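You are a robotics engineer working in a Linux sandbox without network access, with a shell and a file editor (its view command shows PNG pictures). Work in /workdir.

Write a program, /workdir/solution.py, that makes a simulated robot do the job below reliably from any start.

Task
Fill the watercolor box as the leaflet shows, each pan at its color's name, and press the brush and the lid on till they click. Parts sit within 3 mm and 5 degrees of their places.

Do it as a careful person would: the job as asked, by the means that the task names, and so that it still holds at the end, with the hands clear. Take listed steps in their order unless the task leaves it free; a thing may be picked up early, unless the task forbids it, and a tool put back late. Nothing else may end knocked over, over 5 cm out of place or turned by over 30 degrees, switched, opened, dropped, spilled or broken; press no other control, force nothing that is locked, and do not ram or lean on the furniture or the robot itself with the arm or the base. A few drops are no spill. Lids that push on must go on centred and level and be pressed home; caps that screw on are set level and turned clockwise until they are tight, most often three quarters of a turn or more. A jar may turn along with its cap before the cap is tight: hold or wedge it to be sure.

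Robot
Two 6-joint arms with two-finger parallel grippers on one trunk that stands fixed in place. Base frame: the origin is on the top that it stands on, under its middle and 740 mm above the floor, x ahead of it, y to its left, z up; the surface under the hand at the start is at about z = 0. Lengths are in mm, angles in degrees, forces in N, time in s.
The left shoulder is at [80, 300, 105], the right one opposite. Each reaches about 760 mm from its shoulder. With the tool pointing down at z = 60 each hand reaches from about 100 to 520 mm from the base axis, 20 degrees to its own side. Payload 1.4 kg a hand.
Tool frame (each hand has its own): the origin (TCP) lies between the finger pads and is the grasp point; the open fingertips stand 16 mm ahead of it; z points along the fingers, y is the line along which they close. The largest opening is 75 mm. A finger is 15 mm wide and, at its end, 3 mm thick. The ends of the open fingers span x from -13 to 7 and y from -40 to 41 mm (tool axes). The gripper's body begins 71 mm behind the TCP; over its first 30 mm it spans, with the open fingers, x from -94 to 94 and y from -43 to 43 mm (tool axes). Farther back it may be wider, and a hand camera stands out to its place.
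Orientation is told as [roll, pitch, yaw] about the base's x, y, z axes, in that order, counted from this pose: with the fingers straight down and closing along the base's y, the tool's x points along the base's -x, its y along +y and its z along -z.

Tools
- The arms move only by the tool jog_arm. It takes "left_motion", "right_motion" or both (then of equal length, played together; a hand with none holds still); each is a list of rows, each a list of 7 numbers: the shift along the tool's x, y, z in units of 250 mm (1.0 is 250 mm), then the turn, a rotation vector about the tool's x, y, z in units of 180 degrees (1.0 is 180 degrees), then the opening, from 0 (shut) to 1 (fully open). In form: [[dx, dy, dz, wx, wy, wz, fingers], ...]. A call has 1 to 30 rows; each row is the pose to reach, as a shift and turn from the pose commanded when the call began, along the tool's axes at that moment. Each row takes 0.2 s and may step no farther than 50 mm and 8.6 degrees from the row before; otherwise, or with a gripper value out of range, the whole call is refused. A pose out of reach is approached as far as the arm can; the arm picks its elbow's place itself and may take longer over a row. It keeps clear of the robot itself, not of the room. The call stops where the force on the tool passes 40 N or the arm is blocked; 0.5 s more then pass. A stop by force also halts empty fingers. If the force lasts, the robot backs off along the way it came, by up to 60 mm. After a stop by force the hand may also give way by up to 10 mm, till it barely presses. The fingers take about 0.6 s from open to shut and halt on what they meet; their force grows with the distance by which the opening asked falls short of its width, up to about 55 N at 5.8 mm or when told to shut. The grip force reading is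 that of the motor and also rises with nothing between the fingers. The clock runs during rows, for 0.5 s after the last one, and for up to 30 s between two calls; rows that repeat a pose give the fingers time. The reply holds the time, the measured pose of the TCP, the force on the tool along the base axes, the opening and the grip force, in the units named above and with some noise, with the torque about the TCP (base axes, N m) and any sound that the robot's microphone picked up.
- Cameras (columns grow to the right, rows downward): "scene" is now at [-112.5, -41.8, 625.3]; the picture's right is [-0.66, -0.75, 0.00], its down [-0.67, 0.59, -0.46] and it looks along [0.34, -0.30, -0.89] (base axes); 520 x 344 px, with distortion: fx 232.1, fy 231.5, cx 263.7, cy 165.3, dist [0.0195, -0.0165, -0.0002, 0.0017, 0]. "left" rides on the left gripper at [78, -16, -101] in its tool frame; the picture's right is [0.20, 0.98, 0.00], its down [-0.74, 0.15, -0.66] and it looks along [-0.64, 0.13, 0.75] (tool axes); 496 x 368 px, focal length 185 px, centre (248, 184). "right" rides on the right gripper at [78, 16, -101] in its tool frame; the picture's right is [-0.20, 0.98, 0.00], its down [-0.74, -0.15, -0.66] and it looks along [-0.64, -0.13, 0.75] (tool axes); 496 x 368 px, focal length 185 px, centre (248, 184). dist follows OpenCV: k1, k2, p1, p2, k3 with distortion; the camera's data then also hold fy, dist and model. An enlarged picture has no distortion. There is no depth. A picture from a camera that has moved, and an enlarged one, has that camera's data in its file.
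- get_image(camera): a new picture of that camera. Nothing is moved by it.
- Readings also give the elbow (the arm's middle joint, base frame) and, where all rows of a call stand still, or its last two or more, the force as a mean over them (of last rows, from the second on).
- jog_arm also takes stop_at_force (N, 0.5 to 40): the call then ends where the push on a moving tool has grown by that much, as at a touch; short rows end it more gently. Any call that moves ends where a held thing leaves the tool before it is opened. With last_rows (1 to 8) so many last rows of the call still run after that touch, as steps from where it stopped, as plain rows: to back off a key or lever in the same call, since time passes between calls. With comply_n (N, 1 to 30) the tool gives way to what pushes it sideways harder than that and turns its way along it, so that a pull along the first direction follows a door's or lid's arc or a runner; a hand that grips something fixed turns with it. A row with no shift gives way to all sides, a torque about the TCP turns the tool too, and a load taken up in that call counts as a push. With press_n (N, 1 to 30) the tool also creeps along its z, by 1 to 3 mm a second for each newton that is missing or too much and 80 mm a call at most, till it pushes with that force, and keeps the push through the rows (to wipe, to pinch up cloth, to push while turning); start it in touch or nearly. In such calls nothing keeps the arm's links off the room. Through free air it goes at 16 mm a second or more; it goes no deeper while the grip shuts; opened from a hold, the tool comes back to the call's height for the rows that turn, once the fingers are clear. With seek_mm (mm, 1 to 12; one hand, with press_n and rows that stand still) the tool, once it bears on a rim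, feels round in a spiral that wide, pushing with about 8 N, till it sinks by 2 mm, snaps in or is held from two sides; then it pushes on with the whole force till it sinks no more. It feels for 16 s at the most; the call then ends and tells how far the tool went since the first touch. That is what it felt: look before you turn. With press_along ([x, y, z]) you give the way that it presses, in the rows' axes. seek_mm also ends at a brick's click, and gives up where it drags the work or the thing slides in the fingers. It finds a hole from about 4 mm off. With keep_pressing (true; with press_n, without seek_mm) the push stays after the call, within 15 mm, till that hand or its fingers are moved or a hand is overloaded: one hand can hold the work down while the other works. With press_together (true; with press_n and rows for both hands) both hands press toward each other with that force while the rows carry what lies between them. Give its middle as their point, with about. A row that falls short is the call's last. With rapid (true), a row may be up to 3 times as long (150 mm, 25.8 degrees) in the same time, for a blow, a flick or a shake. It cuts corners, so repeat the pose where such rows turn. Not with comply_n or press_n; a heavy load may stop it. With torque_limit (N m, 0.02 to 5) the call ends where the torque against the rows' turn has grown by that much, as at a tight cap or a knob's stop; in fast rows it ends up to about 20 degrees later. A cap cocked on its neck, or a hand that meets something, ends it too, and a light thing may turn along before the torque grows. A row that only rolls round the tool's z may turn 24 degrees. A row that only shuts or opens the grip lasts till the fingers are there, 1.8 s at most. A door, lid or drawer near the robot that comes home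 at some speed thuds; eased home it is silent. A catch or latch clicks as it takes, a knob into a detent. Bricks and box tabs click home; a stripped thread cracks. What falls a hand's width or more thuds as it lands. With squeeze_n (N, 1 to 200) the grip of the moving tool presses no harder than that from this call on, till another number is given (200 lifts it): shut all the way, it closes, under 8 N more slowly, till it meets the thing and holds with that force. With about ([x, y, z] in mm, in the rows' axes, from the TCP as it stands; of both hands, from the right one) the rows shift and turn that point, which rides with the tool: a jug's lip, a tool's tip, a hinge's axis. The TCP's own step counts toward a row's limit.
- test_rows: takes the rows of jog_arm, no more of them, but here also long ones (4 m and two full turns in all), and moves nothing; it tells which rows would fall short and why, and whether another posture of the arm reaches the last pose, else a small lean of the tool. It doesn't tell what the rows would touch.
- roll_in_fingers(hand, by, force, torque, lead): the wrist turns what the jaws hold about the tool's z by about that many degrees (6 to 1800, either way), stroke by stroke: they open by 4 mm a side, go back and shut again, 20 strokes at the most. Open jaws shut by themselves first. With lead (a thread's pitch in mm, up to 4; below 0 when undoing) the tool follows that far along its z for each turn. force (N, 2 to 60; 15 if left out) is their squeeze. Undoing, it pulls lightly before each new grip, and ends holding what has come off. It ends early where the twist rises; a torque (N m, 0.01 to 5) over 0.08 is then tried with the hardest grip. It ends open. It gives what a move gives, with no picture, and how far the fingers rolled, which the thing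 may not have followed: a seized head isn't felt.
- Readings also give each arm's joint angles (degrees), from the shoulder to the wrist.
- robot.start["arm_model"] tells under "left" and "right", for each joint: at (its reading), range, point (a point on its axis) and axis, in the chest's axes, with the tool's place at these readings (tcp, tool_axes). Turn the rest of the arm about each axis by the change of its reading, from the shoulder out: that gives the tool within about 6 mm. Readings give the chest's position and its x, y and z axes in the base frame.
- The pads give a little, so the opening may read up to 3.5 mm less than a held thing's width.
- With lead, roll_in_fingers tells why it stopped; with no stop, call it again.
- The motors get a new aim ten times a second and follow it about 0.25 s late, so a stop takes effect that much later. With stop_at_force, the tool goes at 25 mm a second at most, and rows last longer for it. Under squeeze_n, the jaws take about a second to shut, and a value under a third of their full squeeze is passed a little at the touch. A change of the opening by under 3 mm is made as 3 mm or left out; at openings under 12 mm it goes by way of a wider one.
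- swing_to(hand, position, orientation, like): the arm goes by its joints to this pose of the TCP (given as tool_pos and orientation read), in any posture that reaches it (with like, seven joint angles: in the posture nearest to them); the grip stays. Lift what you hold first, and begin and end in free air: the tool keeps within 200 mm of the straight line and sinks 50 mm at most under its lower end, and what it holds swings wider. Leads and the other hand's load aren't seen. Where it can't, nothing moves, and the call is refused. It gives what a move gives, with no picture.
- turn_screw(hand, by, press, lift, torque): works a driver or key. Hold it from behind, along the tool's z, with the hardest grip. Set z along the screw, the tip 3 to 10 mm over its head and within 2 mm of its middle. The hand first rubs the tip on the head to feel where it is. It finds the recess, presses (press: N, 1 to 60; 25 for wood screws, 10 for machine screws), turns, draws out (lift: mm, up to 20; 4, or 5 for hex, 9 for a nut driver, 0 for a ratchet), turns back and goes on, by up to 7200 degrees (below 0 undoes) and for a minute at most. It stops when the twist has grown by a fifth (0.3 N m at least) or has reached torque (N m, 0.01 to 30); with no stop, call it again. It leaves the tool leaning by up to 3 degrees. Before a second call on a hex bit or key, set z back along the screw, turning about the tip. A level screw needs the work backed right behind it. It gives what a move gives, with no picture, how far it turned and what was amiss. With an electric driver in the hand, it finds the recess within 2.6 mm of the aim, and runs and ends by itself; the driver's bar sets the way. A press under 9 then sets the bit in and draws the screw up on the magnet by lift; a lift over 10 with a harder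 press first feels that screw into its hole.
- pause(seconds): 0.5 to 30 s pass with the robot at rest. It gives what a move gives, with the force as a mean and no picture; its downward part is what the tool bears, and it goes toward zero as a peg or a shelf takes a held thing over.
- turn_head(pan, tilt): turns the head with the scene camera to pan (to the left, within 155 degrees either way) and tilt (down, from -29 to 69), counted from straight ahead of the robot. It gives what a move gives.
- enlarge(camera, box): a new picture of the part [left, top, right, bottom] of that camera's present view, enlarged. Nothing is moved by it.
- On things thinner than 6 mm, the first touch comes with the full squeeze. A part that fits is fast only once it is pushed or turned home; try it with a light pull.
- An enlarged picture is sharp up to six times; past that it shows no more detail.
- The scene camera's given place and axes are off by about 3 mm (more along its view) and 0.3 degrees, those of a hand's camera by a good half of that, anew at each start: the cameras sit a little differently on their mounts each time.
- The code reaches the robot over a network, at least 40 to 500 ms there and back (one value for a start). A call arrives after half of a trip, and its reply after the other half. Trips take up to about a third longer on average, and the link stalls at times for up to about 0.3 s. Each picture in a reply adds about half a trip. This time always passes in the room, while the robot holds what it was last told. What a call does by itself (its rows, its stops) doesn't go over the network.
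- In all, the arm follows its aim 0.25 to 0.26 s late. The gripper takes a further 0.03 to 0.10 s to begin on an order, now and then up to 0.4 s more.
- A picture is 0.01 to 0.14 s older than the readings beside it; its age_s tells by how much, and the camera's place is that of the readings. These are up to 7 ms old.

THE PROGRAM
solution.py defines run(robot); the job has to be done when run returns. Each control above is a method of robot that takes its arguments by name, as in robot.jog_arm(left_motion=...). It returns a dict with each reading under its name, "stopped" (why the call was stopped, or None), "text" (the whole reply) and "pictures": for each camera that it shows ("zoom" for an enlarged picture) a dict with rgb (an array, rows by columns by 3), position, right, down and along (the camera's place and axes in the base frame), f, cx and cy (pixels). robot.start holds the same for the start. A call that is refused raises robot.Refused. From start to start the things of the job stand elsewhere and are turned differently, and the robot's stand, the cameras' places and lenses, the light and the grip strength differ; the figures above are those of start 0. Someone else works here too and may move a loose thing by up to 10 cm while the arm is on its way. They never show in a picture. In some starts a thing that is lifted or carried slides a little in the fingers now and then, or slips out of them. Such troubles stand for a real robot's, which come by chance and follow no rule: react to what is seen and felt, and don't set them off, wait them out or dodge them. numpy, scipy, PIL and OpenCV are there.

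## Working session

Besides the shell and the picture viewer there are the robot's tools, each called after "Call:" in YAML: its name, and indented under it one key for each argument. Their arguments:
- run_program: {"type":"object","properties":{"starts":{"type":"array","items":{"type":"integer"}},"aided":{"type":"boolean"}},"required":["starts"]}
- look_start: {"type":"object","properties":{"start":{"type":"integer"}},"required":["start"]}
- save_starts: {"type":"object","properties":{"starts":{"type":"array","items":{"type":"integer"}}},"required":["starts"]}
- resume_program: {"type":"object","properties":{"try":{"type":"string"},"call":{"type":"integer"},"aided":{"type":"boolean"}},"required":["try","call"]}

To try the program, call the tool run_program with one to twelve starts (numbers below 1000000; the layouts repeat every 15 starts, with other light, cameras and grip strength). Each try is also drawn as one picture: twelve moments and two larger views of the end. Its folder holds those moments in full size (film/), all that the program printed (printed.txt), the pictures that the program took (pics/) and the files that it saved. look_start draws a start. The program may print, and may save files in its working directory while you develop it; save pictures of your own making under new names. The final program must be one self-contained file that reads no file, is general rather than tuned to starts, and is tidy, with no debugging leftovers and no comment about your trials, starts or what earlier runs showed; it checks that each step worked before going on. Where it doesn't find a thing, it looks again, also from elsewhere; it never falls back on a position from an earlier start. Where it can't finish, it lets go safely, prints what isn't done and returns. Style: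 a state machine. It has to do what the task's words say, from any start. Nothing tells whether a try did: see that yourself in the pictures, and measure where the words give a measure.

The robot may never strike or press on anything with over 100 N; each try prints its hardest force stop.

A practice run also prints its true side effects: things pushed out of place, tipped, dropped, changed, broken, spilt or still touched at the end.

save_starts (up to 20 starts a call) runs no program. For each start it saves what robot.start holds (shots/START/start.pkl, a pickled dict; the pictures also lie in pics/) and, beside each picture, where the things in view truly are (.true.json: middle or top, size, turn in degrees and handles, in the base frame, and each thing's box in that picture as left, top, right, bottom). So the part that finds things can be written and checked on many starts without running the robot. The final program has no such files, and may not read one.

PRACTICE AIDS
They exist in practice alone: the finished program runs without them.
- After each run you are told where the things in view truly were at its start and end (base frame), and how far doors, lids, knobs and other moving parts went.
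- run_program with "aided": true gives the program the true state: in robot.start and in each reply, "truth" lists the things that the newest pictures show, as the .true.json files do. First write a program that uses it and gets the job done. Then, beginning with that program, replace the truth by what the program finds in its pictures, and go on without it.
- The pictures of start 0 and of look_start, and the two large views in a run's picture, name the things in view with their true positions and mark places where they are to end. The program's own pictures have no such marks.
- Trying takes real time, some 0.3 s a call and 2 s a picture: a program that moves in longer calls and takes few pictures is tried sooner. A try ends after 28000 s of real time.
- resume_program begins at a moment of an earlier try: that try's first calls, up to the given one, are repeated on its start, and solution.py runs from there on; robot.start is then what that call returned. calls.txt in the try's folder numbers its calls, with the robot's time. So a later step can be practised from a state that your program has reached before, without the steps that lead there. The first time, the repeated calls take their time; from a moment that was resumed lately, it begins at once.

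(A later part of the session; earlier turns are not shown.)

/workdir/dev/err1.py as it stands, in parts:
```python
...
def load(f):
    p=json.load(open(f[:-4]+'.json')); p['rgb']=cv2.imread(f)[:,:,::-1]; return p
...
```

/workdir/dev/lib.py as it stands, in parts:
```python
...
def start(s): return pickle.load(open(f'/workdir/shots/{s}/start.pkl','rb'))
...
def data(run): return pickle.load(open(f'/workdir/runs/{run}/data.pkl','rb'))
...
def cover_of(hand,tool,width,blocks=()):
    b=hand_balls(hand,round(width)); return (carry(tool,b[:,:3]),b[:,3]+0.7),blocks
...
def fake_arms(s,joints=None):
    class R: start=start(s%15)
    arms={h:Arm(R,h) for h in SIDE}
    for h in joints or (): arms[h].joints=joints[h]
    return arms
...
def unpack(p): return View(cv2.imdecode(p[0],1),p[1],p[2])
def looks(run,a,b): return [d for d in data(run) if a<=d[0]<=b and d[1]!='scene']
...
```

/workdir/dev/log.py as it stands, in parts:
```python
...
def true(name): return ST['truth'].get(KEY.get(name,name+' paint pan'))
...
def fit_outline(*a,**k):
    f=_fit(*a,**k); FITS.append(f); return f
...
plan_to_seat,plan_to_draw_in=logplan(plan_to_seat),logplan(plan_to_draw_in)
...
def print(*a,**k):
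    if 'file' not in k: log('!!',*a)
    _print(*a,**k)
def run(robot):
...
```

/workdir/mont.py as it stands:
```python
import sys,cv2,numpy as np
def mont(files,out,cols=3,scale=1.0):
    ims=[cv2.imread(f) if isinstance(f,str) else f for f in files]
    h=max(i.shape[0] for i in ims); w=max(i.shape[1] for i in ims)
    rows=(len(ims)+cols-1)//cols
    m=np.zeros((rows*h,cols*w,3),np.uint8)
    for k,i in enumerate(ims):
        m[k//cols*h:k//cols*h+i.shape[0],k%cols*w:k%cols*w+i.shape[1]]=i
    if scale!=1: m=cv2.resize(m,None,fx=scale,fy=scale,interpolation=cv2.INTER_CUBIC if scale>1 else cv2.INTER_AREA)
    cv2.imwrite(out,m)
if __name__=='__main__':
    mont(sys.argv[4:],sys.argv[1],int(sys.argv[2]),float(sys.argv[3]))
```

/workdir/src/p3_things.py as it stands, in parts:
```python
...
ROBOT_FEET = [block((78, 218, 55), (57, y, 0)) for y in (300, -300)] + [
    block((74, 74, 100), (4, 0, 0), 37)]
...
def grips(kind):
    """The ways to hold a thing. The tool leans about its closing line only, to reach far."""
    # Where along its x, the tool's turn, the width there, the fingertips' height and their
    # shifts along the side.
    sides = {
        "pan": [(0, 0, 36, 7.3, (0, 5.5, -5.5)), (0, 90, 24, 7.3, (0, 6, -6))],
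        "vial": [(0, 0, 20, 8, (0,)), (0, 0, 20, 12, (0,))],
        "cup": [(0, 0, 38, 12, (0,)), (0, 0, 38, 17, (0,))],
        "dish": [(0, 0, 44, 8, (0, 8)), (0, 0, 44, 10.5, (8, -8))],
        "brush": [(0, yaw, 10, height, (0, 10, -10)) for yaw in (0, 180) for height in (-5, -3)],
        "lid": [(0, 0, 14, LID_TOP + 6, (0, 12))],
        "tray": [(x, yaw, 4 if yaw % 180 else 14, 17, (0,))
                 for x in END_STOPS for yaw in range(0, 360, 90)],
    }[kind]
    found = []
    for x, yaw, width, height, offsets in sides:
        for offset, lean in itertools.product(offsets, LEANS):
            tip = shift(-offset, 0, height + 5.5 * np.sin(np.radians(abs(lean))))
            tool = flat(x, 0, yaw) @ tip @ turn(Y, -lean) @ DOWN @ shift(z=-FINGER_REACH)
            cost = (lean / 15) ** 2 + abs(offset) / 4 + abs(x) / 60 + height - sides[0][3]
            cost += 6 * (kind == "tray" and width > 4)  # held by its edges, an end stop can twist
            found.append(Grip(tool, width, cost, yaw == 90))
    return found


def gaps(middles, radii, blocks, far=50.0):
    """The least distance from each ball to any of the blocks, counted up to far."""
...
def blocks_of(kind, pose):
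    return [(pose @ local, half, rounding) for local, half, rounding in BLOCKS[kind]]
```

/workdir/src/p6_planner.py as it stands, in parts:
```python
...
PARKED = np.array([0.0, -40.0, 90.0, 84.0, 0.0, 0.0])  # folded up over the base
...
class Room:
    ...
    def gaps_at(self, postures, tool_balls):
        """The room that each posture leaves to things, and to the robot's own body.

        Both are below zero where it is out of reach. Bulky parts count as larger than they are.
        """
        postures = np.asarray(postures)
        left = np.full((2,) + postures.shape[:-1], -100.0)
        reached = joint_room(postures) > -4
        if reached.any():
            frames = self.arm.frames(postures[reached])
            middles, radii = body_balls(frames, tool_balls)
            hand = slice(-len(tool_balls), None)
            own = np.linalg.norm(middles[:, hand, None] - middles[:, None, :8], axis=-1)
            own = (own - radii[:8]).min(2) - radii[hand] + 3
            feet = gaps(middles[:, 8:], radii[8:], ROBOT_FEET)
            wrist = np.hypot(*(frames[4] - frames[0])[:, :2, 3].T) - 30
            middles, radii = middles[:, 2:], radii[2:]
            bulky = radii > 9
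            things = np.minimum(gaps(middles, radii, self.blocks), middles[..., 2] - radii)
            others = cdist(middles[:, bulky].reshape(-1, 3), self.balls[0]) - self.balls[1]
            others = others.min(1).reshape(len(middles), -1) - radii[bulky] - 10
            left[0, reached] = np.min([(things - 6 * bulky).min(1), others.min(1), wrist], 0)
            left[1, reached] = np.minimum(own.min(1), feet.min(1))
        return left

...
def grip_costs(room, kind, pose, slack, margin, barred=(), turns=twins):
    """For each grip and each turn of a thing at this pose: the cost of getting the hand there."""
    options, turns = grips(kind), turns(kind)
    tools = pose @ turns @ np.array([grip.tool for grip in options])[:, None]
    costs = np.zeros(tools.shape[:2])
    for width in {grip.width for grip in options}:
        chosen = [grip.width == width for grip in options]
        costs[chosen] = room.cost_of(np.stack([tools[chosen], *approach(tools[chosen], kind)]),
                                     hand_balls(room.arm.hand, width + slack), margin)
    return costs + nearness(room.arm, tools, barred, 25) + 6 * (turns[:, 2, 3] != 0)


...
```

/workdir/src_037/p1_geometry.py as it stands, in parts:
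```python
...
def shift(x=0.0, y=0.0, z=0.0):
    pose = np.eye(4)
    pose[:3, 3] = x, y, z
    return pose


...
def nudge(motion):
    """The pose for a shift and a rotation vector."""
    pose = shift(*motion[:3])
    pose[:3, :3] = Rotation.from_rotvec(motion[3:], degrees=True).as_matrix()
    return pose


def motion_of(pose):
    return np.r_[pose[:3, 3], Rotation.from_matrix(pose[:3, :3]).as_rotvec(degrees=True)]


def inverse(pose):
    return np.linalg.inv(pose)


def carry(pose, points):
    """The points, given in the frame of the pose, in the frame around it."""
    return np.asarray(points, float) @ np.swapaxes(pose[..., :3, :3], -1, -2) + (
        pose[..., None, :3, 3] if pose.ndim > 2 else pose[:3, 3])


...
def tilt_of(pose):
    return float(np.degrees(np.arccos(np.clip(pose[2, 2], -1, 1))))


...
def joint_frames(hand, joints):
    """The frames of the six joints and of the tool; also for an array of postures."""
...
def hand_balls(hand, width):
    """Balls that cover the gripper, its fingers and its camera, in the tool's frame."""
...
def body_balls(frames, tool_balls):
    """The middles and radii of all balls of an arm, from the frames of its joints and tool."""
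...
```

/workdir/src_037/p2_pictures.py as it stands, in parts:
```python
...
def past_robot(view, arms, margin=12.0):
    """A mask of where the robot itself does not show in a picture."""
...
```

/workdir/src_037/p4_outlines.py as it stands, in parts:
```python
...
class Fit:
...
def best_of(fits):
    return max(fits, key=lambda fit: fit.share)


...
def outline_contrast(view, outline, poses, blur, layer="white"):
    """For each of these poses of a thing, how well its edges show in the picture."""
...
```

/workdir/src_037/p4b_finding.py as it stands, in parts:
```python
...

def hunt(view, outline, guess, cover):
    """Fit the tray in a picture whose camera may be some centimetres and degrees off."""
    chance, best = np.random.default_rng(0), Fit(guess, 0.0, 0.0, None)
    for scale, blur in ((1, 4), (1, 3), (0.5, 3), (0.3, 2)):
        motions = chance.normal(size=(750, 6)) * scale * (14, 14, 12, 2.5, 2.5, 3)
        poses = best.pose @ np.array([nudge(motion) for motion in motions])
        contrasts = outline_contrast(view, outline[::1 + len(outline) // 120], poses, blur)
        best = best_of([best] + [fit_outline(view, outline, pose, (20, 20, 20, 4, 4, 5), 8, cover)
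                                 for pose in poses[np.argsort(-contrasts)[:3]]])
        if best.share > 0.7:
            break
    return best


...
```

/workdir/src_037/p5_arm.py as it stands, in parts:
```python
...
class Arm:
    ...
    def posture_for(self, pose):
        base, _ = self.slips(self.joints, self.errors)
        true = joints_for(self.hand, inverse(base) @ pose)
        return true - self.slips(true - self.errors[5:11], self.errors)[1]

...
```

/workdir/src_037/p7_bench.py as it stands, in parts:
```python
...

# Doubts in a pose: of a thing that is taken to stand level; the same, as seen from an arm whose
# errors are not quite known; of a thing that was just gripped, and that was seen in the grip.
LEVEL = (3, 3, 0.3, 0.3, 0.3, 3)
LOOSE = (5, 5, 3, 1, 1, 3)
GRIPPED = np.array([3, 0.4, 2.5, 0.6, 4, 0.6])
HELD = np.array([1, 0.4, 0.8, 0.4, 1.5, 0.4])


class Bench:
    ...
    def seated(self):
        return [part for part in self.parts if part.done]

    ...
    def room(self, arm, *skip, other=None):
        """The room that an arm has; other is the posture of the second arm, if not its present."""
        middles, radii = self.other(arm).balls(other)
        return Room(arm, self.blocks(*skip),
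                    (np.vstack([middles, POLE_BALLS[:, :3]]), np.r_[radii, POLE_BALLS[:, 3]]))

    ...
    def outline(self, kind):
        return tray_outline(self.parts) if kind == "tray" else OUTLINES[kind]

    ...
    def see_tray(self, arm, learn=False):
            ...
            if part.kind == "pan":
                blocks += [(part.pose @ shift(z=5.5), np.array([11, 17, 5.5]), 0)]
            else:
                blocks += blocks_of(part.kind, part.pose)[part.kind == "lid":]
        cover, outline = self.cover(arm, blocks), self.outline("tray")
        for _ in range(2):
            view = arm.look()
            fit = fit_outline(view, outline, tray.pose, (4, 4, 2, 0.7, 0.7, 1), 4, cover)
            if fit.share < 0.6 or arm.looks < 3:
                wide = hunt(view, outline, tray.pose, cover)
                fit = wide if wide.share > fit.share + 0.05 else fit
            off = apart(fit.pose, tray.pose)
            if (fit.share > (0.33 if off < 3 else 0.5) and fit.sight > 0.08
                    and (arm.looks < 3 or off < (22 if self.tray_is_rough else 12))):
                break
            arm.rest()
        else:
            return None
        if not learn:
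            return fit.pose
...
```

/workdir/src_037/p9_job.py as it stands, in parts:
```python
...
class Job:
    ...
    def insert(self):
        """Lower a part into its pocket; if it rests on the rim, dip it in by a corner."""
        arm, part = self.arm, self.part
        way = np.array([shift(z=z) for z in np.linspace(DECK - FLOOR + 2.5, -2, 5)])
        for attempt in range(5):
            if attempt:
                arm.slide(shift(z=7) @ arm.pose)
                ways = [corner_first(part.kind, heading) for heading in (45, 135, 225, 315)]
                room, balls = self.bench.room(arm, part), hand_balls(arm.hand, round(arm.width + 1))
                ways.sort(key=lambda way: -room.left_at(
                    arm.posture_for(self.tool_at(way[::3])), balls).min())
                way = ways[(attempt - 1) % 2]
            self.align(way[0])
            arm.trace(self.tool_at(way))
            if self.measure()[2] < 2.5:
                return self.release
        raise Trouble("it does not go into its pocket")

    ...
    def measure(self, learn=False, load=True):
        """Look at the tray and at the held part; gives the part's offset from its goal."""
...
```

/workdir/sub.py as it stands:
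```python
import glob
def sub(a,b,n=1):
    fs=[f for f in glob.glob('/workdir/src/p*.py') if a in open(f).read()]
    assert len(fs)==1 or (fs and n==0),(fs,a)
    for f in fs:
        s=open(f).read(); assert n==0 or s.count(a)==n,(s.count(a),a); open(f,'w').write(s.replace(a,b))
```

View /workdir/pics/a.png

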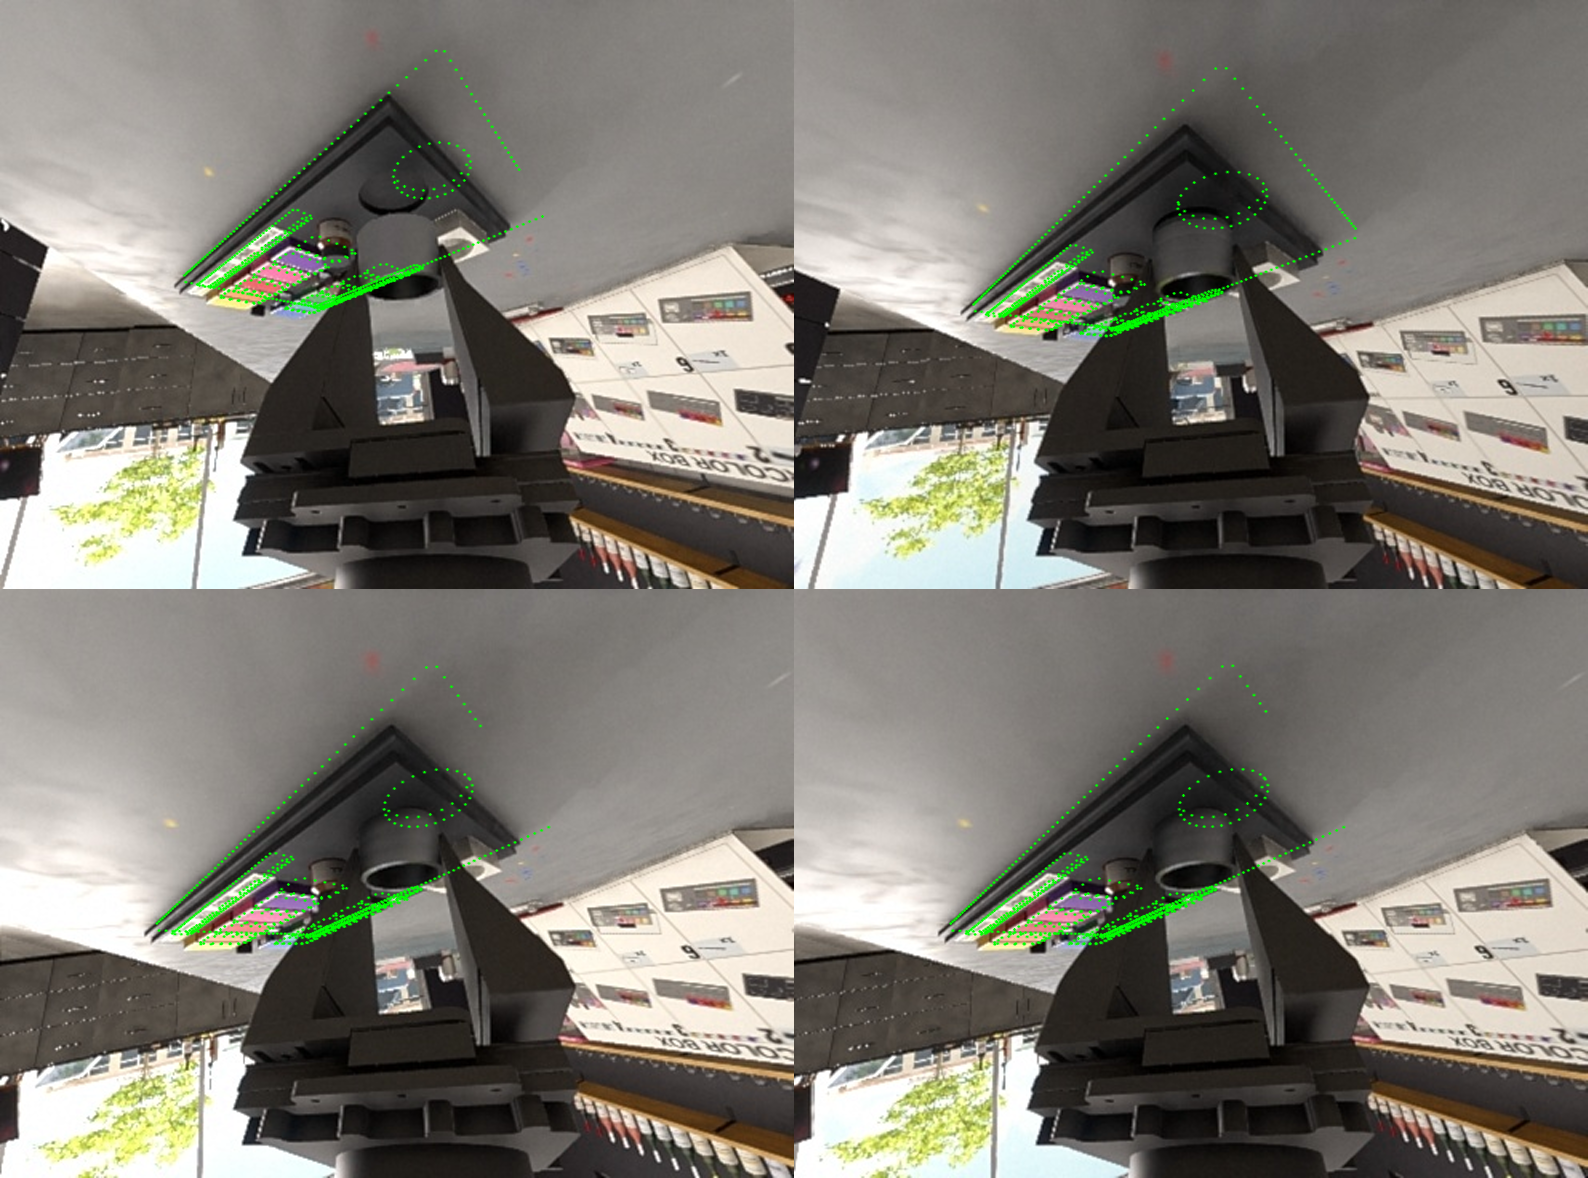

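```bash
cd /workdir; PYTHONPATH=. python3 - <<'EOF'
from sub import sub
sub('''def hunt(view, outline, guess, cover):
    """Fit the tray in a picture whose camera may be some centimetres and degrees off."""
    chance, best = np.random.default_rng(0), Fit(guess, 0.0, 0.0, None)
    for scale, blur in ((1, 4), (1, 3), (0.5, 3), (0.3, 2)):
        motions = chance.normal(size=(750, 6)) * scale * (14, 14, 12, 2.5, 2.5, 3)
        poses = best.pose @ np.array([nudge(motion) for motion in motions])
        contrasts = outline_contrast(view, outline[::1 + len(outline) // 120], poses, blur)
        best = best_of([best] + [fit_outline(view, outline, pose, (20, 20, 20, 4, 4, 5), 8, cover)
                                 for pose in poses[np.argsort(-contrasts)[:3]]])
''','''def hunt(view, outline, guess, spread, cover):
    """Fit the tray where it may lie some centimetres and degrees off the guess."""
    chance, best = np.random.default_rng(0), Fit(guess, 0.0, 0.0, None)
    for scale, blur in ((1, 4), (1, 3), (0.5, 3), (0.3, 2)):
        motions = chance.normal(size=(750, 6)) * scale * spread
        poses = best.pose @ np.array([nudge(motion) for motion in motions])
        contrasts = outline_contrast(view, outline[::1 + len(outline) // 120], poses, blur)
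        fits = [fit_outline(view, outline, pose, 1.5 * spread, 8, cover)
                for pose in poses[np.argsort(-contrasts)[:3]]]
        best = best_of([best] + [fit for fit in fits if all(
            abs(motion_of(inverse(guess) @ fit.pose) / spread)[2:5] < 4)])
''')
sub('''            if fit.share < 0.6 or arm.looks < 3:
                wide = hunt(view, outline, tray.pose, cover)
                fit = wide if wide.share > fit.share + 0.05 else fit
''','''            if fit.share < 0.6 or arm.looks < 3:
                wide = hunt(view, outline, tray.pose, UNTAUGHT if arm.looks < 3 else SHIFTED, cover)
                fit = wide if wide.share > fit.share + 0.08 else fit
''')
sub('''# Doubts in a pose: of a thing that is taken to stand level; the same, as seen from an arm whose
# errors are not quite known; of a thing that was just gripped, and that was seen in the grip.
LEVEL = (3, 3, 0.3, 0.3, 0.3, 3)
LOOSE = (5, 5, 3, 1, 1, 3)
GRIPPED = np.array([3, 0.4, 2.5, 0.6, 4, 0.6])
HELD = np.array([1, 0.4, 0.8, 0.4, 1.5, 0.4])
''','''# Doubts in the pose of a thing
LEVEL = (3, 3, 0.3, 0.3, 0.3, 3)  # that is taken to stand level,
LOOSE = (5, 5, 3, 1, 1, 3)  # that is seen from an arm whose errors are not quite known,
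UNTAUGHT = np.array([14, 14, 12, 2.5, 2.5, 3])  # or not known at all,
SHIFTED = np.array([14, 14, 1.5, 0.5, 0.5, 3])  # that may have been pushed along the table,
GRIPPED = np.array([3, 0.4, 2.5, 0.6, 4, 0.6])  # that was just gripped,
HELD = np.array([1, 0.4, 0.8, 0.4, 1.5, 0.4])  # that was seen in the grip.
''')
sub("+ 6 * (turns[:, 2, 3] != 0)","+ 10 * (turns[:, 2, 3] != 0)")
sub('''            frames = self.arm.frames(postures[reached])
            middles, radii = body_balls(frames, tool_balls)
            hand = slice(-len(tool_balls), None)
            own = np.linalg.norm(middles[:, hand, None] - middles[:, None, :8], axis=-1)
            own = (own - radii[:8]).min(2) - radii[hand] + 3
            feet = gaps(middles[:, 8:], radii[8:], ROBOT_FEET)
            wrist = np.hypot(*(frames[4] - frames[0])[:, :2, 3].T) - 30
            middles, radii = middles[:, 2:], radii[2:]
            bulky = radii > 9
''','''            # The robot keeps clear of itself by its readings.
            middles, radii = body_balls(joint_frames(self.arm.hand, postures[reached]), tool_balls)
            hand = slice(-len(tool_balls), None)
            own = np.linalg.norm(middles[:, hand, None] - middles[:, None, :8], axis=-1)
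            own = (own - radii[:8]).min(2) - radii[hand] + 3
            feet = gaps(middles[:, 8:], radii[8:], ROBOT_FEET)
            frames = self.arm.frames(postures[reached])
            wrist = np.hypot(*(frames[4] - frames[0])[:, :2, 3].T) - 30
            middles, radii = body_balls(frames, tool_balls)[0][:, 2:], radii[2:]
            bulky = radii > 9
''')
sub("if self.measure()[2] < 2.5:","if self.measure()[2] < 3.6:")
sub("for height in (-5, -3)]","for height in (-2.7, -1.5)]")
EOF
cd dev; cat >> lib.py <<'EOF'
def bench_at(run,call):
    s=int(run.split('start')[1]); S=pickle.load(open(f'/workdir/runs/{run}/states.pkl','rb'))[call]
    class R: start=start(s%15)
    b=Bench(R)
    for o,d in zip(b.arms+[b.tray,b.leaflet,b.rest,*b.parts]+[b],S['arms']+S['things']+[S['bench']]): vars(o).update(d)
    for a in b.arms: a.joints=PARKED.copy()
    ov=[d for d in data(run) if d[1]=='scene' and d[0]<=call]
    if ov: v=unpack(ov[-1][2]); b.overviews=[(v,past_robot(v,list(fake_arms(s,ov[-1][3]).values())))]
    return b
def part(b,n): return next(p for p in b.parts if p.name==n)
EOF
cat > v.py <<'EOF'
from lib import *
b=bench_at('037_start37',337); O=b.outline('tray')
for d in looks('037_start37',345,450):
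    v=unpack(d[2])
    if v.focal>200 or d[5] is None: continue
    bl=blocks_of('cup',d[3]@d[5])
    for p in b.seated(): bl+=[(p.pose@shift(z=5.5),np.array([11,17,5.5]),0)] if p.kind=='pan' else blocks_of(p.kind,p.pose)
    cov=cover_of('right',d[3],d[4],bl); T=b.tray.pose
    f=fit_outline(v,O,T,(4,4,2,.7,.7,1),4,cov); w=hunt(v,O,T,SHIFTED,cov)
    print(d[0],'%.2f %.2f'%(f.share,f.sight),motion_of(inverse(T)@f.pose).round(1),'%.2f %.2f'%(w.share,w.sight),motion_of(inverse(T)@w.pose).round(1))
b=bench_at('037_start35',180); p=part(b,'purple'); arm=b.arms[0]; room=b.room(arm,p)
for h,t in p.barred: print(room.gaps_at([arm.posture_for(t)],hand_balls('left',48)).T)
p.barred=[]
for k in range(4):
    pl=plan_to_seat(b,p,arm); t=p.pose@pl.twin@pl.grip.tool
    print(pl.cost,180-tilt_of(pl.grip.tool),carry(pl.grip.tool,(0,0,16)),pl.twin[2,3],room.gaps_at([arm.posture_for(t)],hand_balls('left',48)).T); p.barred.append(('left',t))
EOF
python3 v.py
```

```text
345 0.56 0.66 [-1.1  1.2  1.   0.2  0.5 -0.5] 0.58 0.65 [-1.2  1.3  0.9  0.4  0.5 -0.6]
349 0.55 0.56 [-0.7  0.2  0.3  0.3  0.2 -0.3] 0.56 0.56 [-0.8  0.1  0.2  0.2  0.3 -0.3]
352 0.54 0.57 [-0.6 -0.9 -0.2  0.2  0.2 -0.3] 0.55 0.57 [-0.6 -0.9 -0.2  0.2  0.2 -0.3]
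354 0.54 0.57 [-0.5 -0.8 -0.1  0.2  0.2 -0.2] 0.54 0.57 [-0.6 -0.8 -0.2  0.2  0.2 -0.2]
368 0.56 0.65 [ 0.1 -0.2  0.7  0.2  0.5 -0.3] 0.57 0.65 [ 0.  -0.1  0.6  0.3  0.5 -0.3]
372 0.54 0.58 [-1.3 -0.2  0.5  0.1  0.4 -0.5] 0.54 0.58 [-1.5 -0.2  0.4  0.1  0.5 -0.5]
375 0.64 0.37 [-0.9 -0.2 -2.7  0.1 -0.1 -0.2] 0.69 0.34 [-0.9 -0.1 -2.5  0.1 -0.1 -0.3]
377 0.57 0.58 [-1.5 -0.   0.2  0.2  0.5 -0.5] 0.48 0.55 [26.1 -0.7 -0.4 -0.1  0.7 -0.6]
379 0.57 0.60 [-2.5  1.1 -0.7  0.1  0.4 -0.6] 0.45 0.60 [14.6  1.1  2.1 -1.9  0.7 -0.8]
381 0.34 0.37 [-0.4 -4.4 -3.8 -0.8 -0.   0.6] 0.71 0.38 [-0.9  2.6 -4.9  1.1 -0.1 -0.4]
385 0.46 0.56 [ 0.5  1.9  1.9  0.2 -0.1  0.1] 0.46 0.56 [ 0.2  2.1  1.7  0.5  0.1 -0.1]
388 0.43 0.57 [-0.6  1.5  1.2  0.4  0.  -0.3] 0.44 0.58 [ 1.7  1.4  3.  -1.1 -0.7  0.5]
390 0.43 0.56 [ 0.1  1.8  1.8  0.1 -0.1 -0.2] 0.46 0.58 [ 1.5  1.3  3.  -1.2 -0.6  0.3]
404 0.56 0.66 [ 0.1  0.1  0.4  0.4  0.4 -0.3] 0.57 0.66 [ 0.   0.1  0.4  0.5  0.5 -0.3]
408 0.54 0.59 [-0.6 -0.5  0.8  0.1  0.4 -0.3] 0.55 0.57 [-0.9 -0.3  0.7  0.5  0.5 -0.4]
410 0.54 0.59 [-0.6 -0.4  0.9  0.2  0.4 -0.3] 0.54 0.59 [-0.9 -0.3  0.6  0.5  0.6 -0.4]
413 0.56 0.60 [-1.3 -0.2  0.6  0.1  0.5 -0.4] 0.47 0.57 [25.4 -1.1 -0.1 -0.3  0.7 -0.6]
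415 0.57 0.57 [-1.5  0.4  0.6  0.2  0.3 -0.5] 0.56 0.57 [-1.6  0.5  0.5  0.3  0.3 -0.5]
417 0.57 0.57 [-1.4  0.4  0.7  0.2  0.3 -0.5] 0.48 0.58 [ 2.3  1.4  1.4  0.7  0.2 -0.4]
419 0.52 0.57 [-1.1  0.6  0.5  0.4  0.2 -0.3] 0.52 0.57 [-1.2  0.6  0.4  0.5  0.2 -0.4]
421 0.51 0.57 [-1.2  0.6  0.5  0.3  0.2 -0.4] 0.53 0.57 [-1.3  0.7  0.5  0.5  0.3 -0.4]
435 0.55 0.64 [ 0.   0.2  0.8  0.2  0.4 -0.3] 0.57 0.63 [-0.   0.2  0.7  0.4  0.4 -0.3]
439 0.54 0.58 [-0.7 -0.3  0.5  0.2  0.3 -0.3] 0.55 0.58 [-0.8 -0.3  0.5  0.3  0.4 -0.3]
441 0.55 0.58 [-0.7 -0.3  0.6  0.2  0.3 -0.3] 0.56 0.56 [-1.1 -0.1  0.3  0.7  0.5 -0.5]
444 0.53 0.57 [-1.2 -0.1 -0.1  0.2  0.3 -0.4] 0.54 0.57 [-1.3 -0.1 -0.2  0.4  0.4 -0.5]
446 0.54 0.57 [-1.1 -0.   0.1  0.2  0.2 -0.4] 0.55 0.57 [-1.2  0.1  0.1  0.3  0.3 -0.5]
448 0.55 0.60 [-1.1 -1.2  1.  -0.   0.4 -0.3] 0.55 0.60 [-1.1 -1.2  1.  -0.   0.4 -0.3]
450 0.56 0.60 [-0.8 -0.8  1.  -0.1  0.5 -0.3] 0.56 0.60 [-0.9 -0.7  1.   0.   0.6 -0.4]
[[ 8.41 -0.34]]
[[8.   0.85]]
10.834566222634498 10.000000000000028 [0.   0.   8.26] 0.0 [[8.  2.9]]
19.0737210382393 0.0 [5.5 0.  7.3] 0.0 [[7.77 5.45]]
28.08877176448744 25.0 [0.   0.   9.62] -0.9478230614892542 [[4.14 7.85]]
31.047937829909436 0.0 [5.5 0.  7.3] 0.0 [[7.77 5.45]]
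```

```bash
cd /workdir; grep -H "!!" runs/0{19,2,3}*/log.txt | sed 's/.*!! [a-z]*: //' | sort | uniq -c | sort -rn | head -30; grep -H "do not hold\|not show in the fingers" runs/*/log.txt | cut -c1-140; grep -H "  load True" runs/0{22,25,37}*/log.txt | grep "/4 " | cut -c1-140 | head -30
```

```text
     65 no hand gets at it
     26 the fingers did not get down beside it
     20 the tray does not show
     18 it is nowhere to be seen
     16 there is no free way to carry it
     15 it is not where it was
      7 it, or the tray, is nowhere to be seen
      7 it does not click into its clips
      4 it does not sit in its place
      2 the right arm does not reach there
      2 the fingers do not hold it
      1 the right arm was stopped: stopped in row 6 (right hand): the held thing left the tool; the commanded pose is now the measured one
      1 the left arm does not reach there
      1 runs/037_start43/log.txt: 506   546 !! The box is filled and closed.
      1 runs/037_start38/log.txt: 397   481 !! The box is filled and closed.
      1 runs/037_start37/log.txt: 583   686 !! The box is filled and closed.
      1 runs/037_start35/log.txt: 553   764 !! Not done: brush, lid
      1 runs/037_start33/log.txt: 436   613 !! Not done: brush, lid
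      1 runs/037_start32/log.txt: 502   571 !! The box is filled and closed.
      1 runs/037_start29/log.txt: 410   651 !! The box is filled and closed.
      1 runs/037_start24/log.txt: 428   455 !! The box is filled and closed.
      1 runs/036_start0/log.txt: 172   272 !! Not done: orange, pink, yellow, red, purple, teal, brown, blue, green, black, vial, dish, cup, brush, lid
      1 runs/035_start7/log.txt: 107   728 !! Not done: lid
      1 runs/034_start7/log.txt: 106   720 !! Not done: lid
      1 runs/033_start7/log.txt:  97   707 !! Not done: lid
      1 runs/032_start7/log.txt:  99   713 !! Not done: lid
      1 runs/031_start7/log.txt:  65   670 !! Not done: lid
      1 runs/030_start7/log.txt: 150   770 !! Not done: lid
      1 runs/025_start7/log.txt: 492   765 !! Not done: lid
      1 runs/025_start6/log.txt: 503   612 !! The box is filled and closed.
runs/019_start1/log.txt: 562  1516 !! purple: the fingers do not hold it
runs/025_start10/log.txt: 395   539 !! dish: the fingers do not hold it
runs/022_start0/log.txt: 308   473   load True 0.77/0.82/4 [-2.  -0.  -1.3  0.   0.3  0.2] w 43.2
runs/022_start0/log.txt: 318   491   load True 0.80/0.78/4 [-0.5 -0.1  0.8 -0.1  0.3 -0. ] w 37.0
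runs/022_start1/log.txt:  51    82   load True 0.75/0.72/4 [-0.  -0.2 -1.5  0.3  0.2  0.1] w 22.8
runs/022_start1/log.txt: 341   389   load True 0.71/0.71/4 [-1.8 -0.2 -0.4  0.2  0.5 -0. ] w 18.6
runs/022_start1/log.txt: 373   424   load True 0.92/0.83/4 [-1.4  0.  -3.8  0.   3.   0.1] w 42.9
runs/022_start1/log.txt: 386   433   load True 0.80/0.83/4 [-1.6  0.1 -3.8  0.   3.   0.1] w 42.9
runs/022_start1/log.txt: 404   455   load True 0.80/0.82/4 [ 1.1  0.1 -3.3 -0.  -0.4 -0. ] w 36.1
runs/022_start1/log.txt: 511   607   load True 0.78/0.64/4 [ 1.3  0.1 -2.   0.6 -1.1 -0.8] w 13.7
runs/022_start11/log.txt: 298   327   load True 0.79/0.85/4 [ 1.3 -0.   0.6  0.  -0.4 -0.1] w 35.0
runs/022_start11/log.txt: 338   362   load True 0.78/0.62/4 [ 1.2 -0.1 -0.3  0.2 -0.7  0. ] w 18.5
runs/022_start11/log.txt: 369   396   load True 0.77/0.78/4 [ 0.9 -0.1  1.7 -0.1 -0.   0. ] w 37.0
runs/022_start2/log.txt: 105   141   load True 0.75/0.88/4 [ 0.8 -0.1 -0.1 -0.  -0.3 -0.1] w 34.8
runs/022_start2/log.txt: 118   153   load True 0.67/0.86/4 [ 0.3 -0.   0.2 -0.  -0.2 -0.1] w 34.8
runs/022_start2/log.txt: 129   164   load True 0.67/0.86/4 [ 0.3 -0.   0.1 -0.  -0.2 -0.1] w 34.8
runs/022_start2/log.txt: 142   176   load True 0.67/0.96/4 [ 0.3 -0.1  0.2  0.  -0.2 -0.1] w 34.8
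runs/022_start2/log.txt: 274   319   load True 0.66/0.87/4 [-1.1 -0.  -1.1 -0.  -0.   0. ] w 34.8
runs/022_start2/log.txt: 337   390   load True 0.93/0.67/4 [ 0.3 -0.   3.8  0.1  0.1  0. ] w 18.7
runs/022_start2/log.txt: 354   405   load True 0.87/0.64/4 [ 0.5 -0.1  3.7  0.1  0.2  0. ] w 18.7
runs/022_start2/log.txt: 390   449   load True 0.83/0.80/4 [-0.4 -0.   1.   0.1  0.5 -0. ] w 36.7
runs/022_start4/log.txt: 216   325   load True 0.69/0.94/4 [ 0.5  0.2  0.7  0.2 -0.8 -0. ] w 34.7
runs/022_start4/log.txt: 271   406   load True 0.78/0.71/4 [-0.2  0.1  1.4  0.2  0.6 -0.1] w 22.9
runs/022_start4/log.txt: 422   612   load True 0.61/0.67/4 [ 0.5 -0.1  0.6 -0.1 -1.  -0. ] w 18.7
runs/022_start4/log.txt: 437   640   load True 0.74/0.49/4 [ 0.   0.1  1.7 -0.  -0.2  0.2] w 8.6
runs/022_start4/log.txt: 446   652   load True 0.80/0.49/4 [-0.1  0.2  1.8 -0.   0.5  0. ] w 8.6
runs/022_start4/log.txt: 450   656   load True 0.77/0.49/4 [-0.1  0.1  1.7 -0.   0.3  0. ] w 8.6
runs/022_start4/log.txt: 459   667   load True 0.80/0.49/4 [ 0.1  0.3  2.  -0.   1.   0. ] w 8.6
runs/022_start4/log.txt: 463   671   load True 0.76/0.50/4 [ 0.1  0.2  2.  -0.   0.9  0. ] w 8.6
runs/022_start4/log.txt: 476   686   load True 0.72/0.49/4 [ 0.2  0.2  2.1 -0.   1.2  0. ] w 8.6
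runs/022_start4/log.txt: 485   698   load True 0.71/0.51/4 [ 0.5  0.   3.  -0.   5.9 -0.2] w 8.6
runs/025_start10/log.txt: 151   254   load True 0.69/0.73/4 [ 0.  -1.7 -0.2 -0.2 -0.1 -0.1] w 22.8
```

```bash
cd /workdir; f=$(grep -l "held thing left" runs/*/log.txt); echo $f; for x in $f; do grep -B8 -A14 "held thing left" $x | cut -c1-170; done; grep -B9 -A6 "do not hold" runs/025_start10/log.txt | cut -c1-170; ls runs/025_start10 runs/025_start10/film
```

```text
runs/019_start1/log.txt runs/019_start14/log.txt
 555  1502 CHOOSE red left
 555  1502 PREPARE purple left
 555  1502   plan left cost 9.4 w 24 lean 20 tip [0.  0.  9.2] spot (200,-20,0.0|120)
 555  1502 REACH purple left
 556  1508   go left True [-59.  48.  50.  60.   2.   1.]
 557  1508   see True 1.00/1.00/2 (323,-153,0.0|28) (323,-157,0.6|28) true [327.0, -157.0, 7.0] yaw 27.0 tilt 0 z [0.0, 14.0]
 557  1508 GRASP purple left
 561  1514   load True 1.00/0.74/1 [ 0.  -1.6 -0.3 -0.1  0.1  0. ] w 22.8
 562  1516    STOP stopped in row 4 (left hand): the held thing left the tool; the commanded pose is now the measured one
 562  1516 !! purple: the fingers do not hold it
 562  1516 RECOVER purple left
 563  1518 CHOOSE purple left
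 563  1518 FIND purple left
 565  1525   go left True [  1. -40.  90.  84.   1.   1.]
 574  1525   search tray:7 yell:?. purp:6 teal:3 brow:5 blue:3 gree:5 blac:3 vial:6 dish:3 cup:4 brus:6 lid:11
 574  1525 PREPARE purple left
 574  1525   plan left cost 9.4 w 24 lean 20 tip [0.  0.  9.2] spot (340,120,0.0|60)
 574  1525 REACH purple left
 576  1558   go left True [-60.  47.  51.  60.   2.   1.]
 577  1558   see True 1.00/1.00/2 (321,-153,0.0|28) (322,-156,-0.0|28) true [325.0, -157.0, 7.0] yaw 28.0 tilt 0 z [0.0, 14.0]
 577  1558 GRASP purple left
 581  1564   load True 1.00/0.74/1 [ 0.  -0.3  0.1  0.1 -0.1 -0. ] w 22.8
 582  1566 CARRY purple left
 343   588 PREPARE dish right
 343   588   plan right cost 1.7 w 44 lean 10 tip [0. 0. 9.] spot None
 343   588 REACH dish right
 344   595   go right True [32. 43. 58. 73.  7. 53.]
 345   595   see True 0.99/1.00/2 (442,-50,0.0|68) (442,-49,-0.1|68) true [441.0, -52.0, 9.0] yaw 68.0 tilt 0 z [0.0, 18.0]
 345   595 GRASP dish right
 348   600   load True 0.98/0.82/1 [ 0.8 -0.   0.8 -0.2 -0.2  0.2] w 43.2
 349   604 CARRY dish right
 350   607    STOP stopped in row 6 (right hand): the held thing left the tool; the commanded pose is now the measured one
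 350   607 !! dish: the right arm was stopped: stopped in row 6 (right hand): the held thing left the tool; the commanded pose is now the measured one
 350   607 RECOVER dish right
 351   608 CHOOSE dish right
 351   608 FIND dish right
 352   612   go right True [ -0. -40.  90.  84.  -0.  -0.]
 361   612   search tray:3 dish:3 cup:2 brus:5 lid:6.
 361   612 PREPARE dish right
 361   612   plan right cost 1.0 w 44 lean 0 tip [0. 0. 8.] spot None
 361   612 REACH dish right
 362   644   go right True [ 24.  36.  71.  73.  -1. -46.]
 363   644   see True 1.00/1.00/2 (437,-162,0.0|69) (437,-160,-0.1|69) true [436.0, -165.0, 9.0] yaw 69.0 tilt 0 z [0.0, 18.0]
 363   644 GRASP dish right
 367   651   load True 0.99/0.82/1 [-0.4 -0.   0.7 -0.2 -0.  -0.3] w 43.2
 368   654 CARRY dish right
 369   657   go right True [-31.  -3. 121.  63.  -2. -25.]
 389   527   tray 0.91/0.50/1 [ 1.2  1.5  0.2 -0.4 -0.2 -0.1]
 390   527   seated 0.80 [-0.2  0.2  0.6  0.2 -0.2  0. ] [ 0.4  0.3 -0.2] true [415.0, -227.0, 23.0] yaw -39.0 tilt 0 z [8.0, 38.0]
 390   527 CHOOSE vial right
 390   527 PREPARE dish right
 390   527   plan right cost 5.5 w 44 lean 25 tip [ 0.   0.  10.3] spot None
 390   527 REACH dish right
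 391   533   go right True [73. 48. 49. 60.  6. 12.]
 392   533   see True 0.98/0.97/2 (193,229,0.0|64) (194,231,-0.1|64) true [197.0, 232.0, 9.0] yaw 154.0 tilt 0 z [0.0, 18.0]
 392   533 GRASP dish right
 395   539 !! dish: the fingers do not hold it
 395   539 RECOVER dish right
 397   542 CHOOSE dish right
 397   542 FIND dish right
 399   549   go right True [ -3. -40.  90.  83.  -2.  -2.]
 408   549   search dish:? brus:?
 409   560   go left True [ 59. -40.  90.  84.  -1.  -1.]
runs/025_start10:
calls.txt
data.pkl
film
film.png
log.txt
pics
printed.txt
solution.py

runs/025_start10/film:
00_0s.png
01_76s.png
02_107s.png
03_165s.png
04_244s.png
05_340s.png
06_419s.png
07_577s.png
08_804s.png
09_1053s.png
10_1171s.png
11_1305s.png
```

View /workdir/runs/025_start10/film.png

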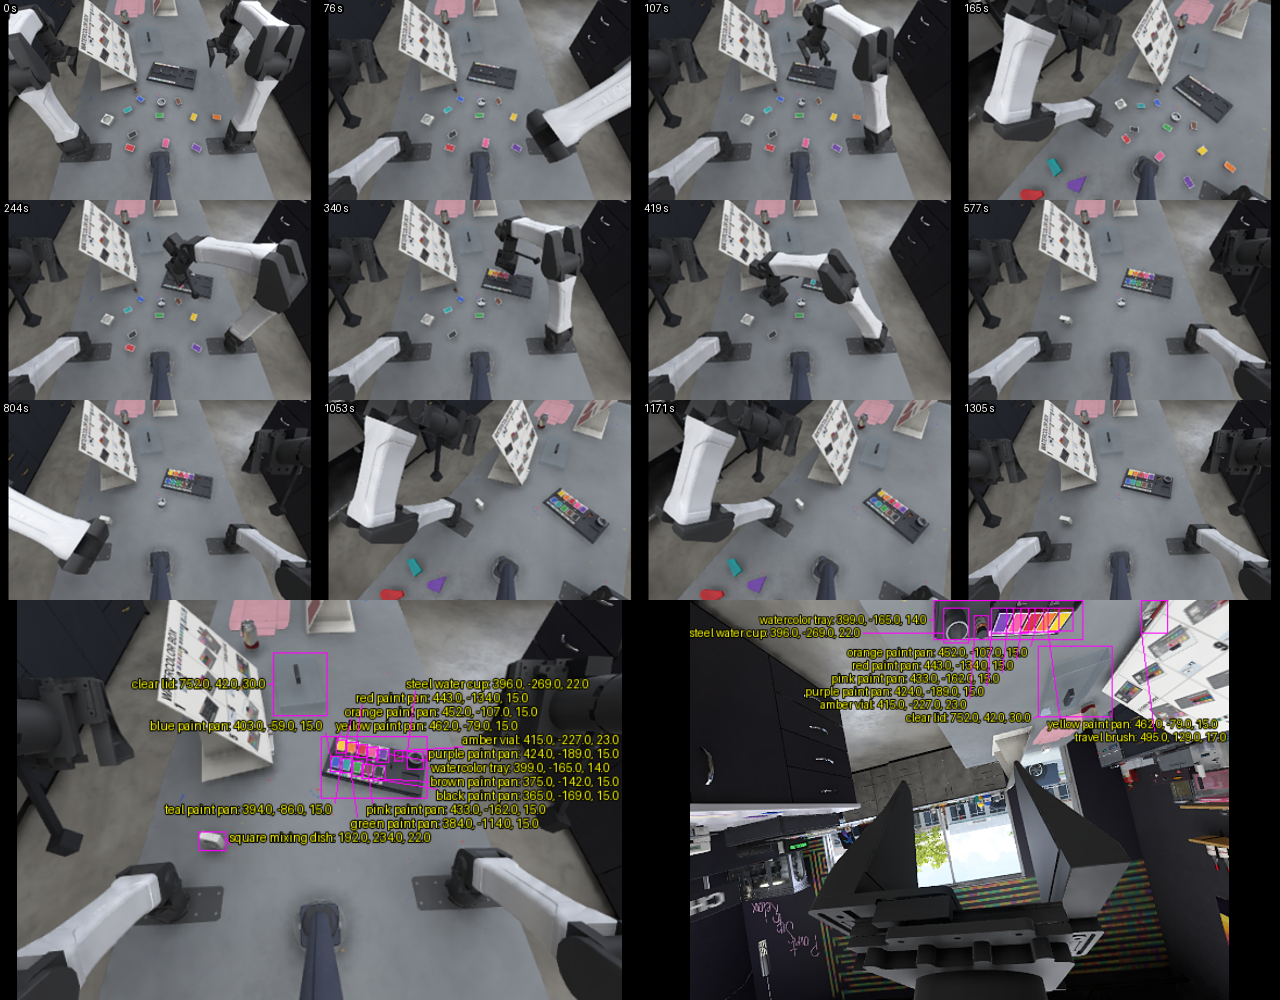

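```bash
cd /workdir; grep -n "search\|leaflet\|  go" runs/025_start10/log.txt | head -40 | cut -c1-150; python3 - <<'EOF'
import json,glob
for f in glob.glob('shots/10/pics/*.true.json'):
    for t in json.load(open(f))['things']:
        if 'brush' in t['name'] or 'leaf' in t['name'] or 'rest' in t['name'] or 'pan' not in t['name']: print(f[-20:],t)
EOF
ls shots
```

```text
2:   9     0   leaflet (607,141,22.7|10)
3:   9     0   search tray:6 oran:5 pink:4 yell:5 red:3 purp:4 teal:5 brow:5 blue:6 gree:5 blac:5 vial:6 dish:5 cup:6 brus:? lid:10
5:  11    28   go left True [  1. -40.  91.  84.   1.   1.]
7:  13    31   go right True [ -1. -40.  90.  84.  -1.  -1.]
8:  22    31   leaflet (607,141,22.7|10)
9:  22    31   search tray:6 oran:5 pink:4 yell:5 red:3 purp:4 teal:5 brow:5 blue:6 gree:5 blac:5 vial:6 dish:5 cup:5 brus:? lid:10
10:  31    31   search brus:?
11:  32    63   go left True [ 58. -39.  89.  85.  -2.  -2.]
12:  33    66   go right True [-60. -40.  90.  84.   0.   0.]
13:  42    66   search brus:?
14:  43    76   go left True [  1. -40.  90.  84.   1.   1.]
15:  44    79   go right True [  2. -40.  90.  84.   1.   1.]
16:  45    84   go left True [-45.  40.  54.  56.  -0.  -0.]
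18:  47    87   go left True [-34.  31.  74.  45.   6. -61.]
20:  49    92   go left True [-53.  31.  74.  45.  -3.  63.]
23:  51    96   go left True [-79.  26.  79.  31.   2.   1.]
24:  52    96   search brus:?
25:  54   104   go left True [ -1. -40.  90.  84.  -1.  -1.]
26:  55   107   go right True [28. 36. 57. 72. -0.  0.]
28:  57   111   go right True [ 39.  28.  74.  64.   5. -63.]
30:  59   116   go right True [20. 27. 74. 64.  0. 58.]
33:  61   121   go right True [81. 26. 78. 31.  2. -2.]
34:  62   121   search brus:?
35:  65   132   go right True [-67. -36. 117.  83.   4.   1.]
36:  66   132   search brus:?
37:  67   136   go right True [  1. -40.  90.  84.   0.   1.]
38:  68   139   go left True [ 69. -36. 118.  83.  -0.  -2.]
39:  69   139   search brus:?
40:  70   143   go left True [  5. -36. 128.  44.   1.   1.]
41:  71   143   search brus:?
42:  72   146   go left True [ -1. -40.  90.  84.  -1.  -1.]
43:  73   148   go right True [-50.  -9. 103.  71.   3.  -1.]
44:  74   148   search brus:?
45:  75   152   go right True [ -0. -39.  90.  84.  -0.  -0.]
46:  76   156   go left True [ 18. -22. 141.   2.  12. -33.]
47:  77   156   search brus:?
48:  78   160   go left True [ 57.  -7. 101.  71.   1.  -0.]
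49:  79   160   search brus:?
50:  80   164   go left True [  0. -39.  90.  84.   0.   0.]
51:  91   171   search brus:?
/000_scene.true.json {'name': 'watercolor tray', 'centre': [457.0, -87.0, 14.0], 'size': [262.0, 142.0, 28.0], 'yaw': -108.0, 'tilt': 0, 'foot_top_z': [0.0, 28.0], 'box': [236, 106, 324, 155]}
/000_scene.true.json {'name': 'amber vial', 'centre': [358.0, 113.0, 15.0], 'size': [20.0, 20.0, 30.0], 'yaw': -35.0, 'tilt': 0, 'foot_top_z': [0.0, 30.0], 'box': [214, 149, 222, 159]}
/000_scene.true.json {'name': 'steel water cup', 'centre': [271.0, -18.0, 14.0], 'size': [38.0, 38.0, 28.0], 'yaw': -121.0, 'tilt': 0, 'foot_top_z': [0.0, 28.0], 'box': [256, 170, 270, 186]}
/000_scene.true.json {'name': 'square mixing dish', 'centre': [197.0, 232.0, 9.0], 'size': [44.0, 44.0, 18.0], 'yaw': 154.0, 'tilt': 0, 'foot_top_z': [0.0, 18.0], 'box': [158, 195, 183, 217]}
/000_scene.true.json {'name': 'clear lid', 'centre': [752.0, 42.0, 30.0], 'size': [261.0, 141.0, 60.0], 'yaw': 7.0, 'tilt': 0, 'foot_top_z': [0.0, 60.0], 'box': [219, 44, 266, 98]}
/000_scene.true.json {'name': 'leaflet', 'centre': [588.0, 252.0, 143.0], 'size': [420.0, 193.0, 265.0], 'yaw': 10.0, 'tilt': 7, 'foot_top_z': [0.0, 286.0], 'box': [120, -5, 220, 157]}
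/000_right.true.json {'name': 'watercolor tray', 'centre': [457.0, -87.0, 14.0], 'size': [262.0, 142.0, 28.0], 'yaw': -108.0, 'tilt': 0, 'foot_top_z': [0.0, 28.0], 'box': [302, 32, 496, 161]}
/000_right.true.json {'name': 'amber vial', 'centre': [358.0, 113.0, 15.0], 'size': [20.0, 20.0, 30.0], 'yaw': -35.0, 'tilt': 0, 'foot_top_z': [0.0, 30.0]}
/000_right.true.json {'name': 'steel water cup', 'centre': [271.0, -18.0, 14.0], 'size': [38.0, 38.0, 28.0], 'yaw': -121.0, 'tilt': 0, 'foot_top_z': [0.0, 28.0]}
/000_right.true.json {'name': 'square mixing dish', 'centre': [197.0, 232.0, 9.0], 'size': [44.0, 44.0, 18.0], 'yaw': 154.0, 'tilt': 0, 'foot_top_z': [0.0, 18.0]}
/000_right.true.json {'name': 'clear lid', 'centre': [752.0, 42.0, 30.0], 'size': [261.0, 141.0, 60.0], 'yaw': 7.0, 'tilt': 0, 'foot_top_z': [0.0, 60.0], 'box': [395, 171, 496, 269]}
/000_right.true.json {'name': 'leaflet', 'centre': [588.0, 252.0, 143.0], 'size': [420.0, 193.0, 265.0], 'yaw': 10.0, 'tilt': 7, 'foot_top_z': [0.0, 286.0]}
s/000_left.true.json {'name': 'watercolor tray', 'centre': [457.0, -87.0, 14.0], 'size': [262.0, 142.0, 28.0], 'yaw': -108.0, 'tilt': 0, 'foot_top_z': [0.0, 28.0]}
s/000_left.true.json {'name': 'amber vial', 'centre': [358.0, 113.0, 15.0], 'size': [20.0, 20.0, 30.0], 'yaw': -35.0, 'tilt': 0, 'foot_top_z': [0.0, 30.0]}
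s/000_left.true.json {'name': 'steel water cup', 'centre': [271.0, -18.0, 14.0], 'size': [38.0, 38.0, 28.0], 'yaw': -121.0, 'tilt': 0, 'foot_top_z': [0.0, 28.0]}
s/000_left.true.json {'name': 'square mixing dish', 'centre': [197.0, 232.0, 9.0], 'size': [44.0, 44.0, 18.0], 'yaw': 154.0, 'tilt': 0, 'foot_top_z': [0.0, 18.0]}
s/000_left.true.json {'name': 'clear lid', 'centre': [752.0, 42.0, 30.0], 'size': [261.0, 141.0, 60.0], 'yaw': 7.0, 'tilt': 0, 'foot_top_z': [0.0, 60.0]}
s/000_left.true.json {'name': 'leaflet', 'centre': [588.0, 252.0, 143.0], 'size': [420.0, 193.0, 265.0], 'yaw': 10.0, 'tilt': 7, 'foot_top_z': [0.0, 286.0], 'box': [0, 68, 198, 368]}
0
1
10
11
12
13
14
2
3
4
5
6
7
8
9
```

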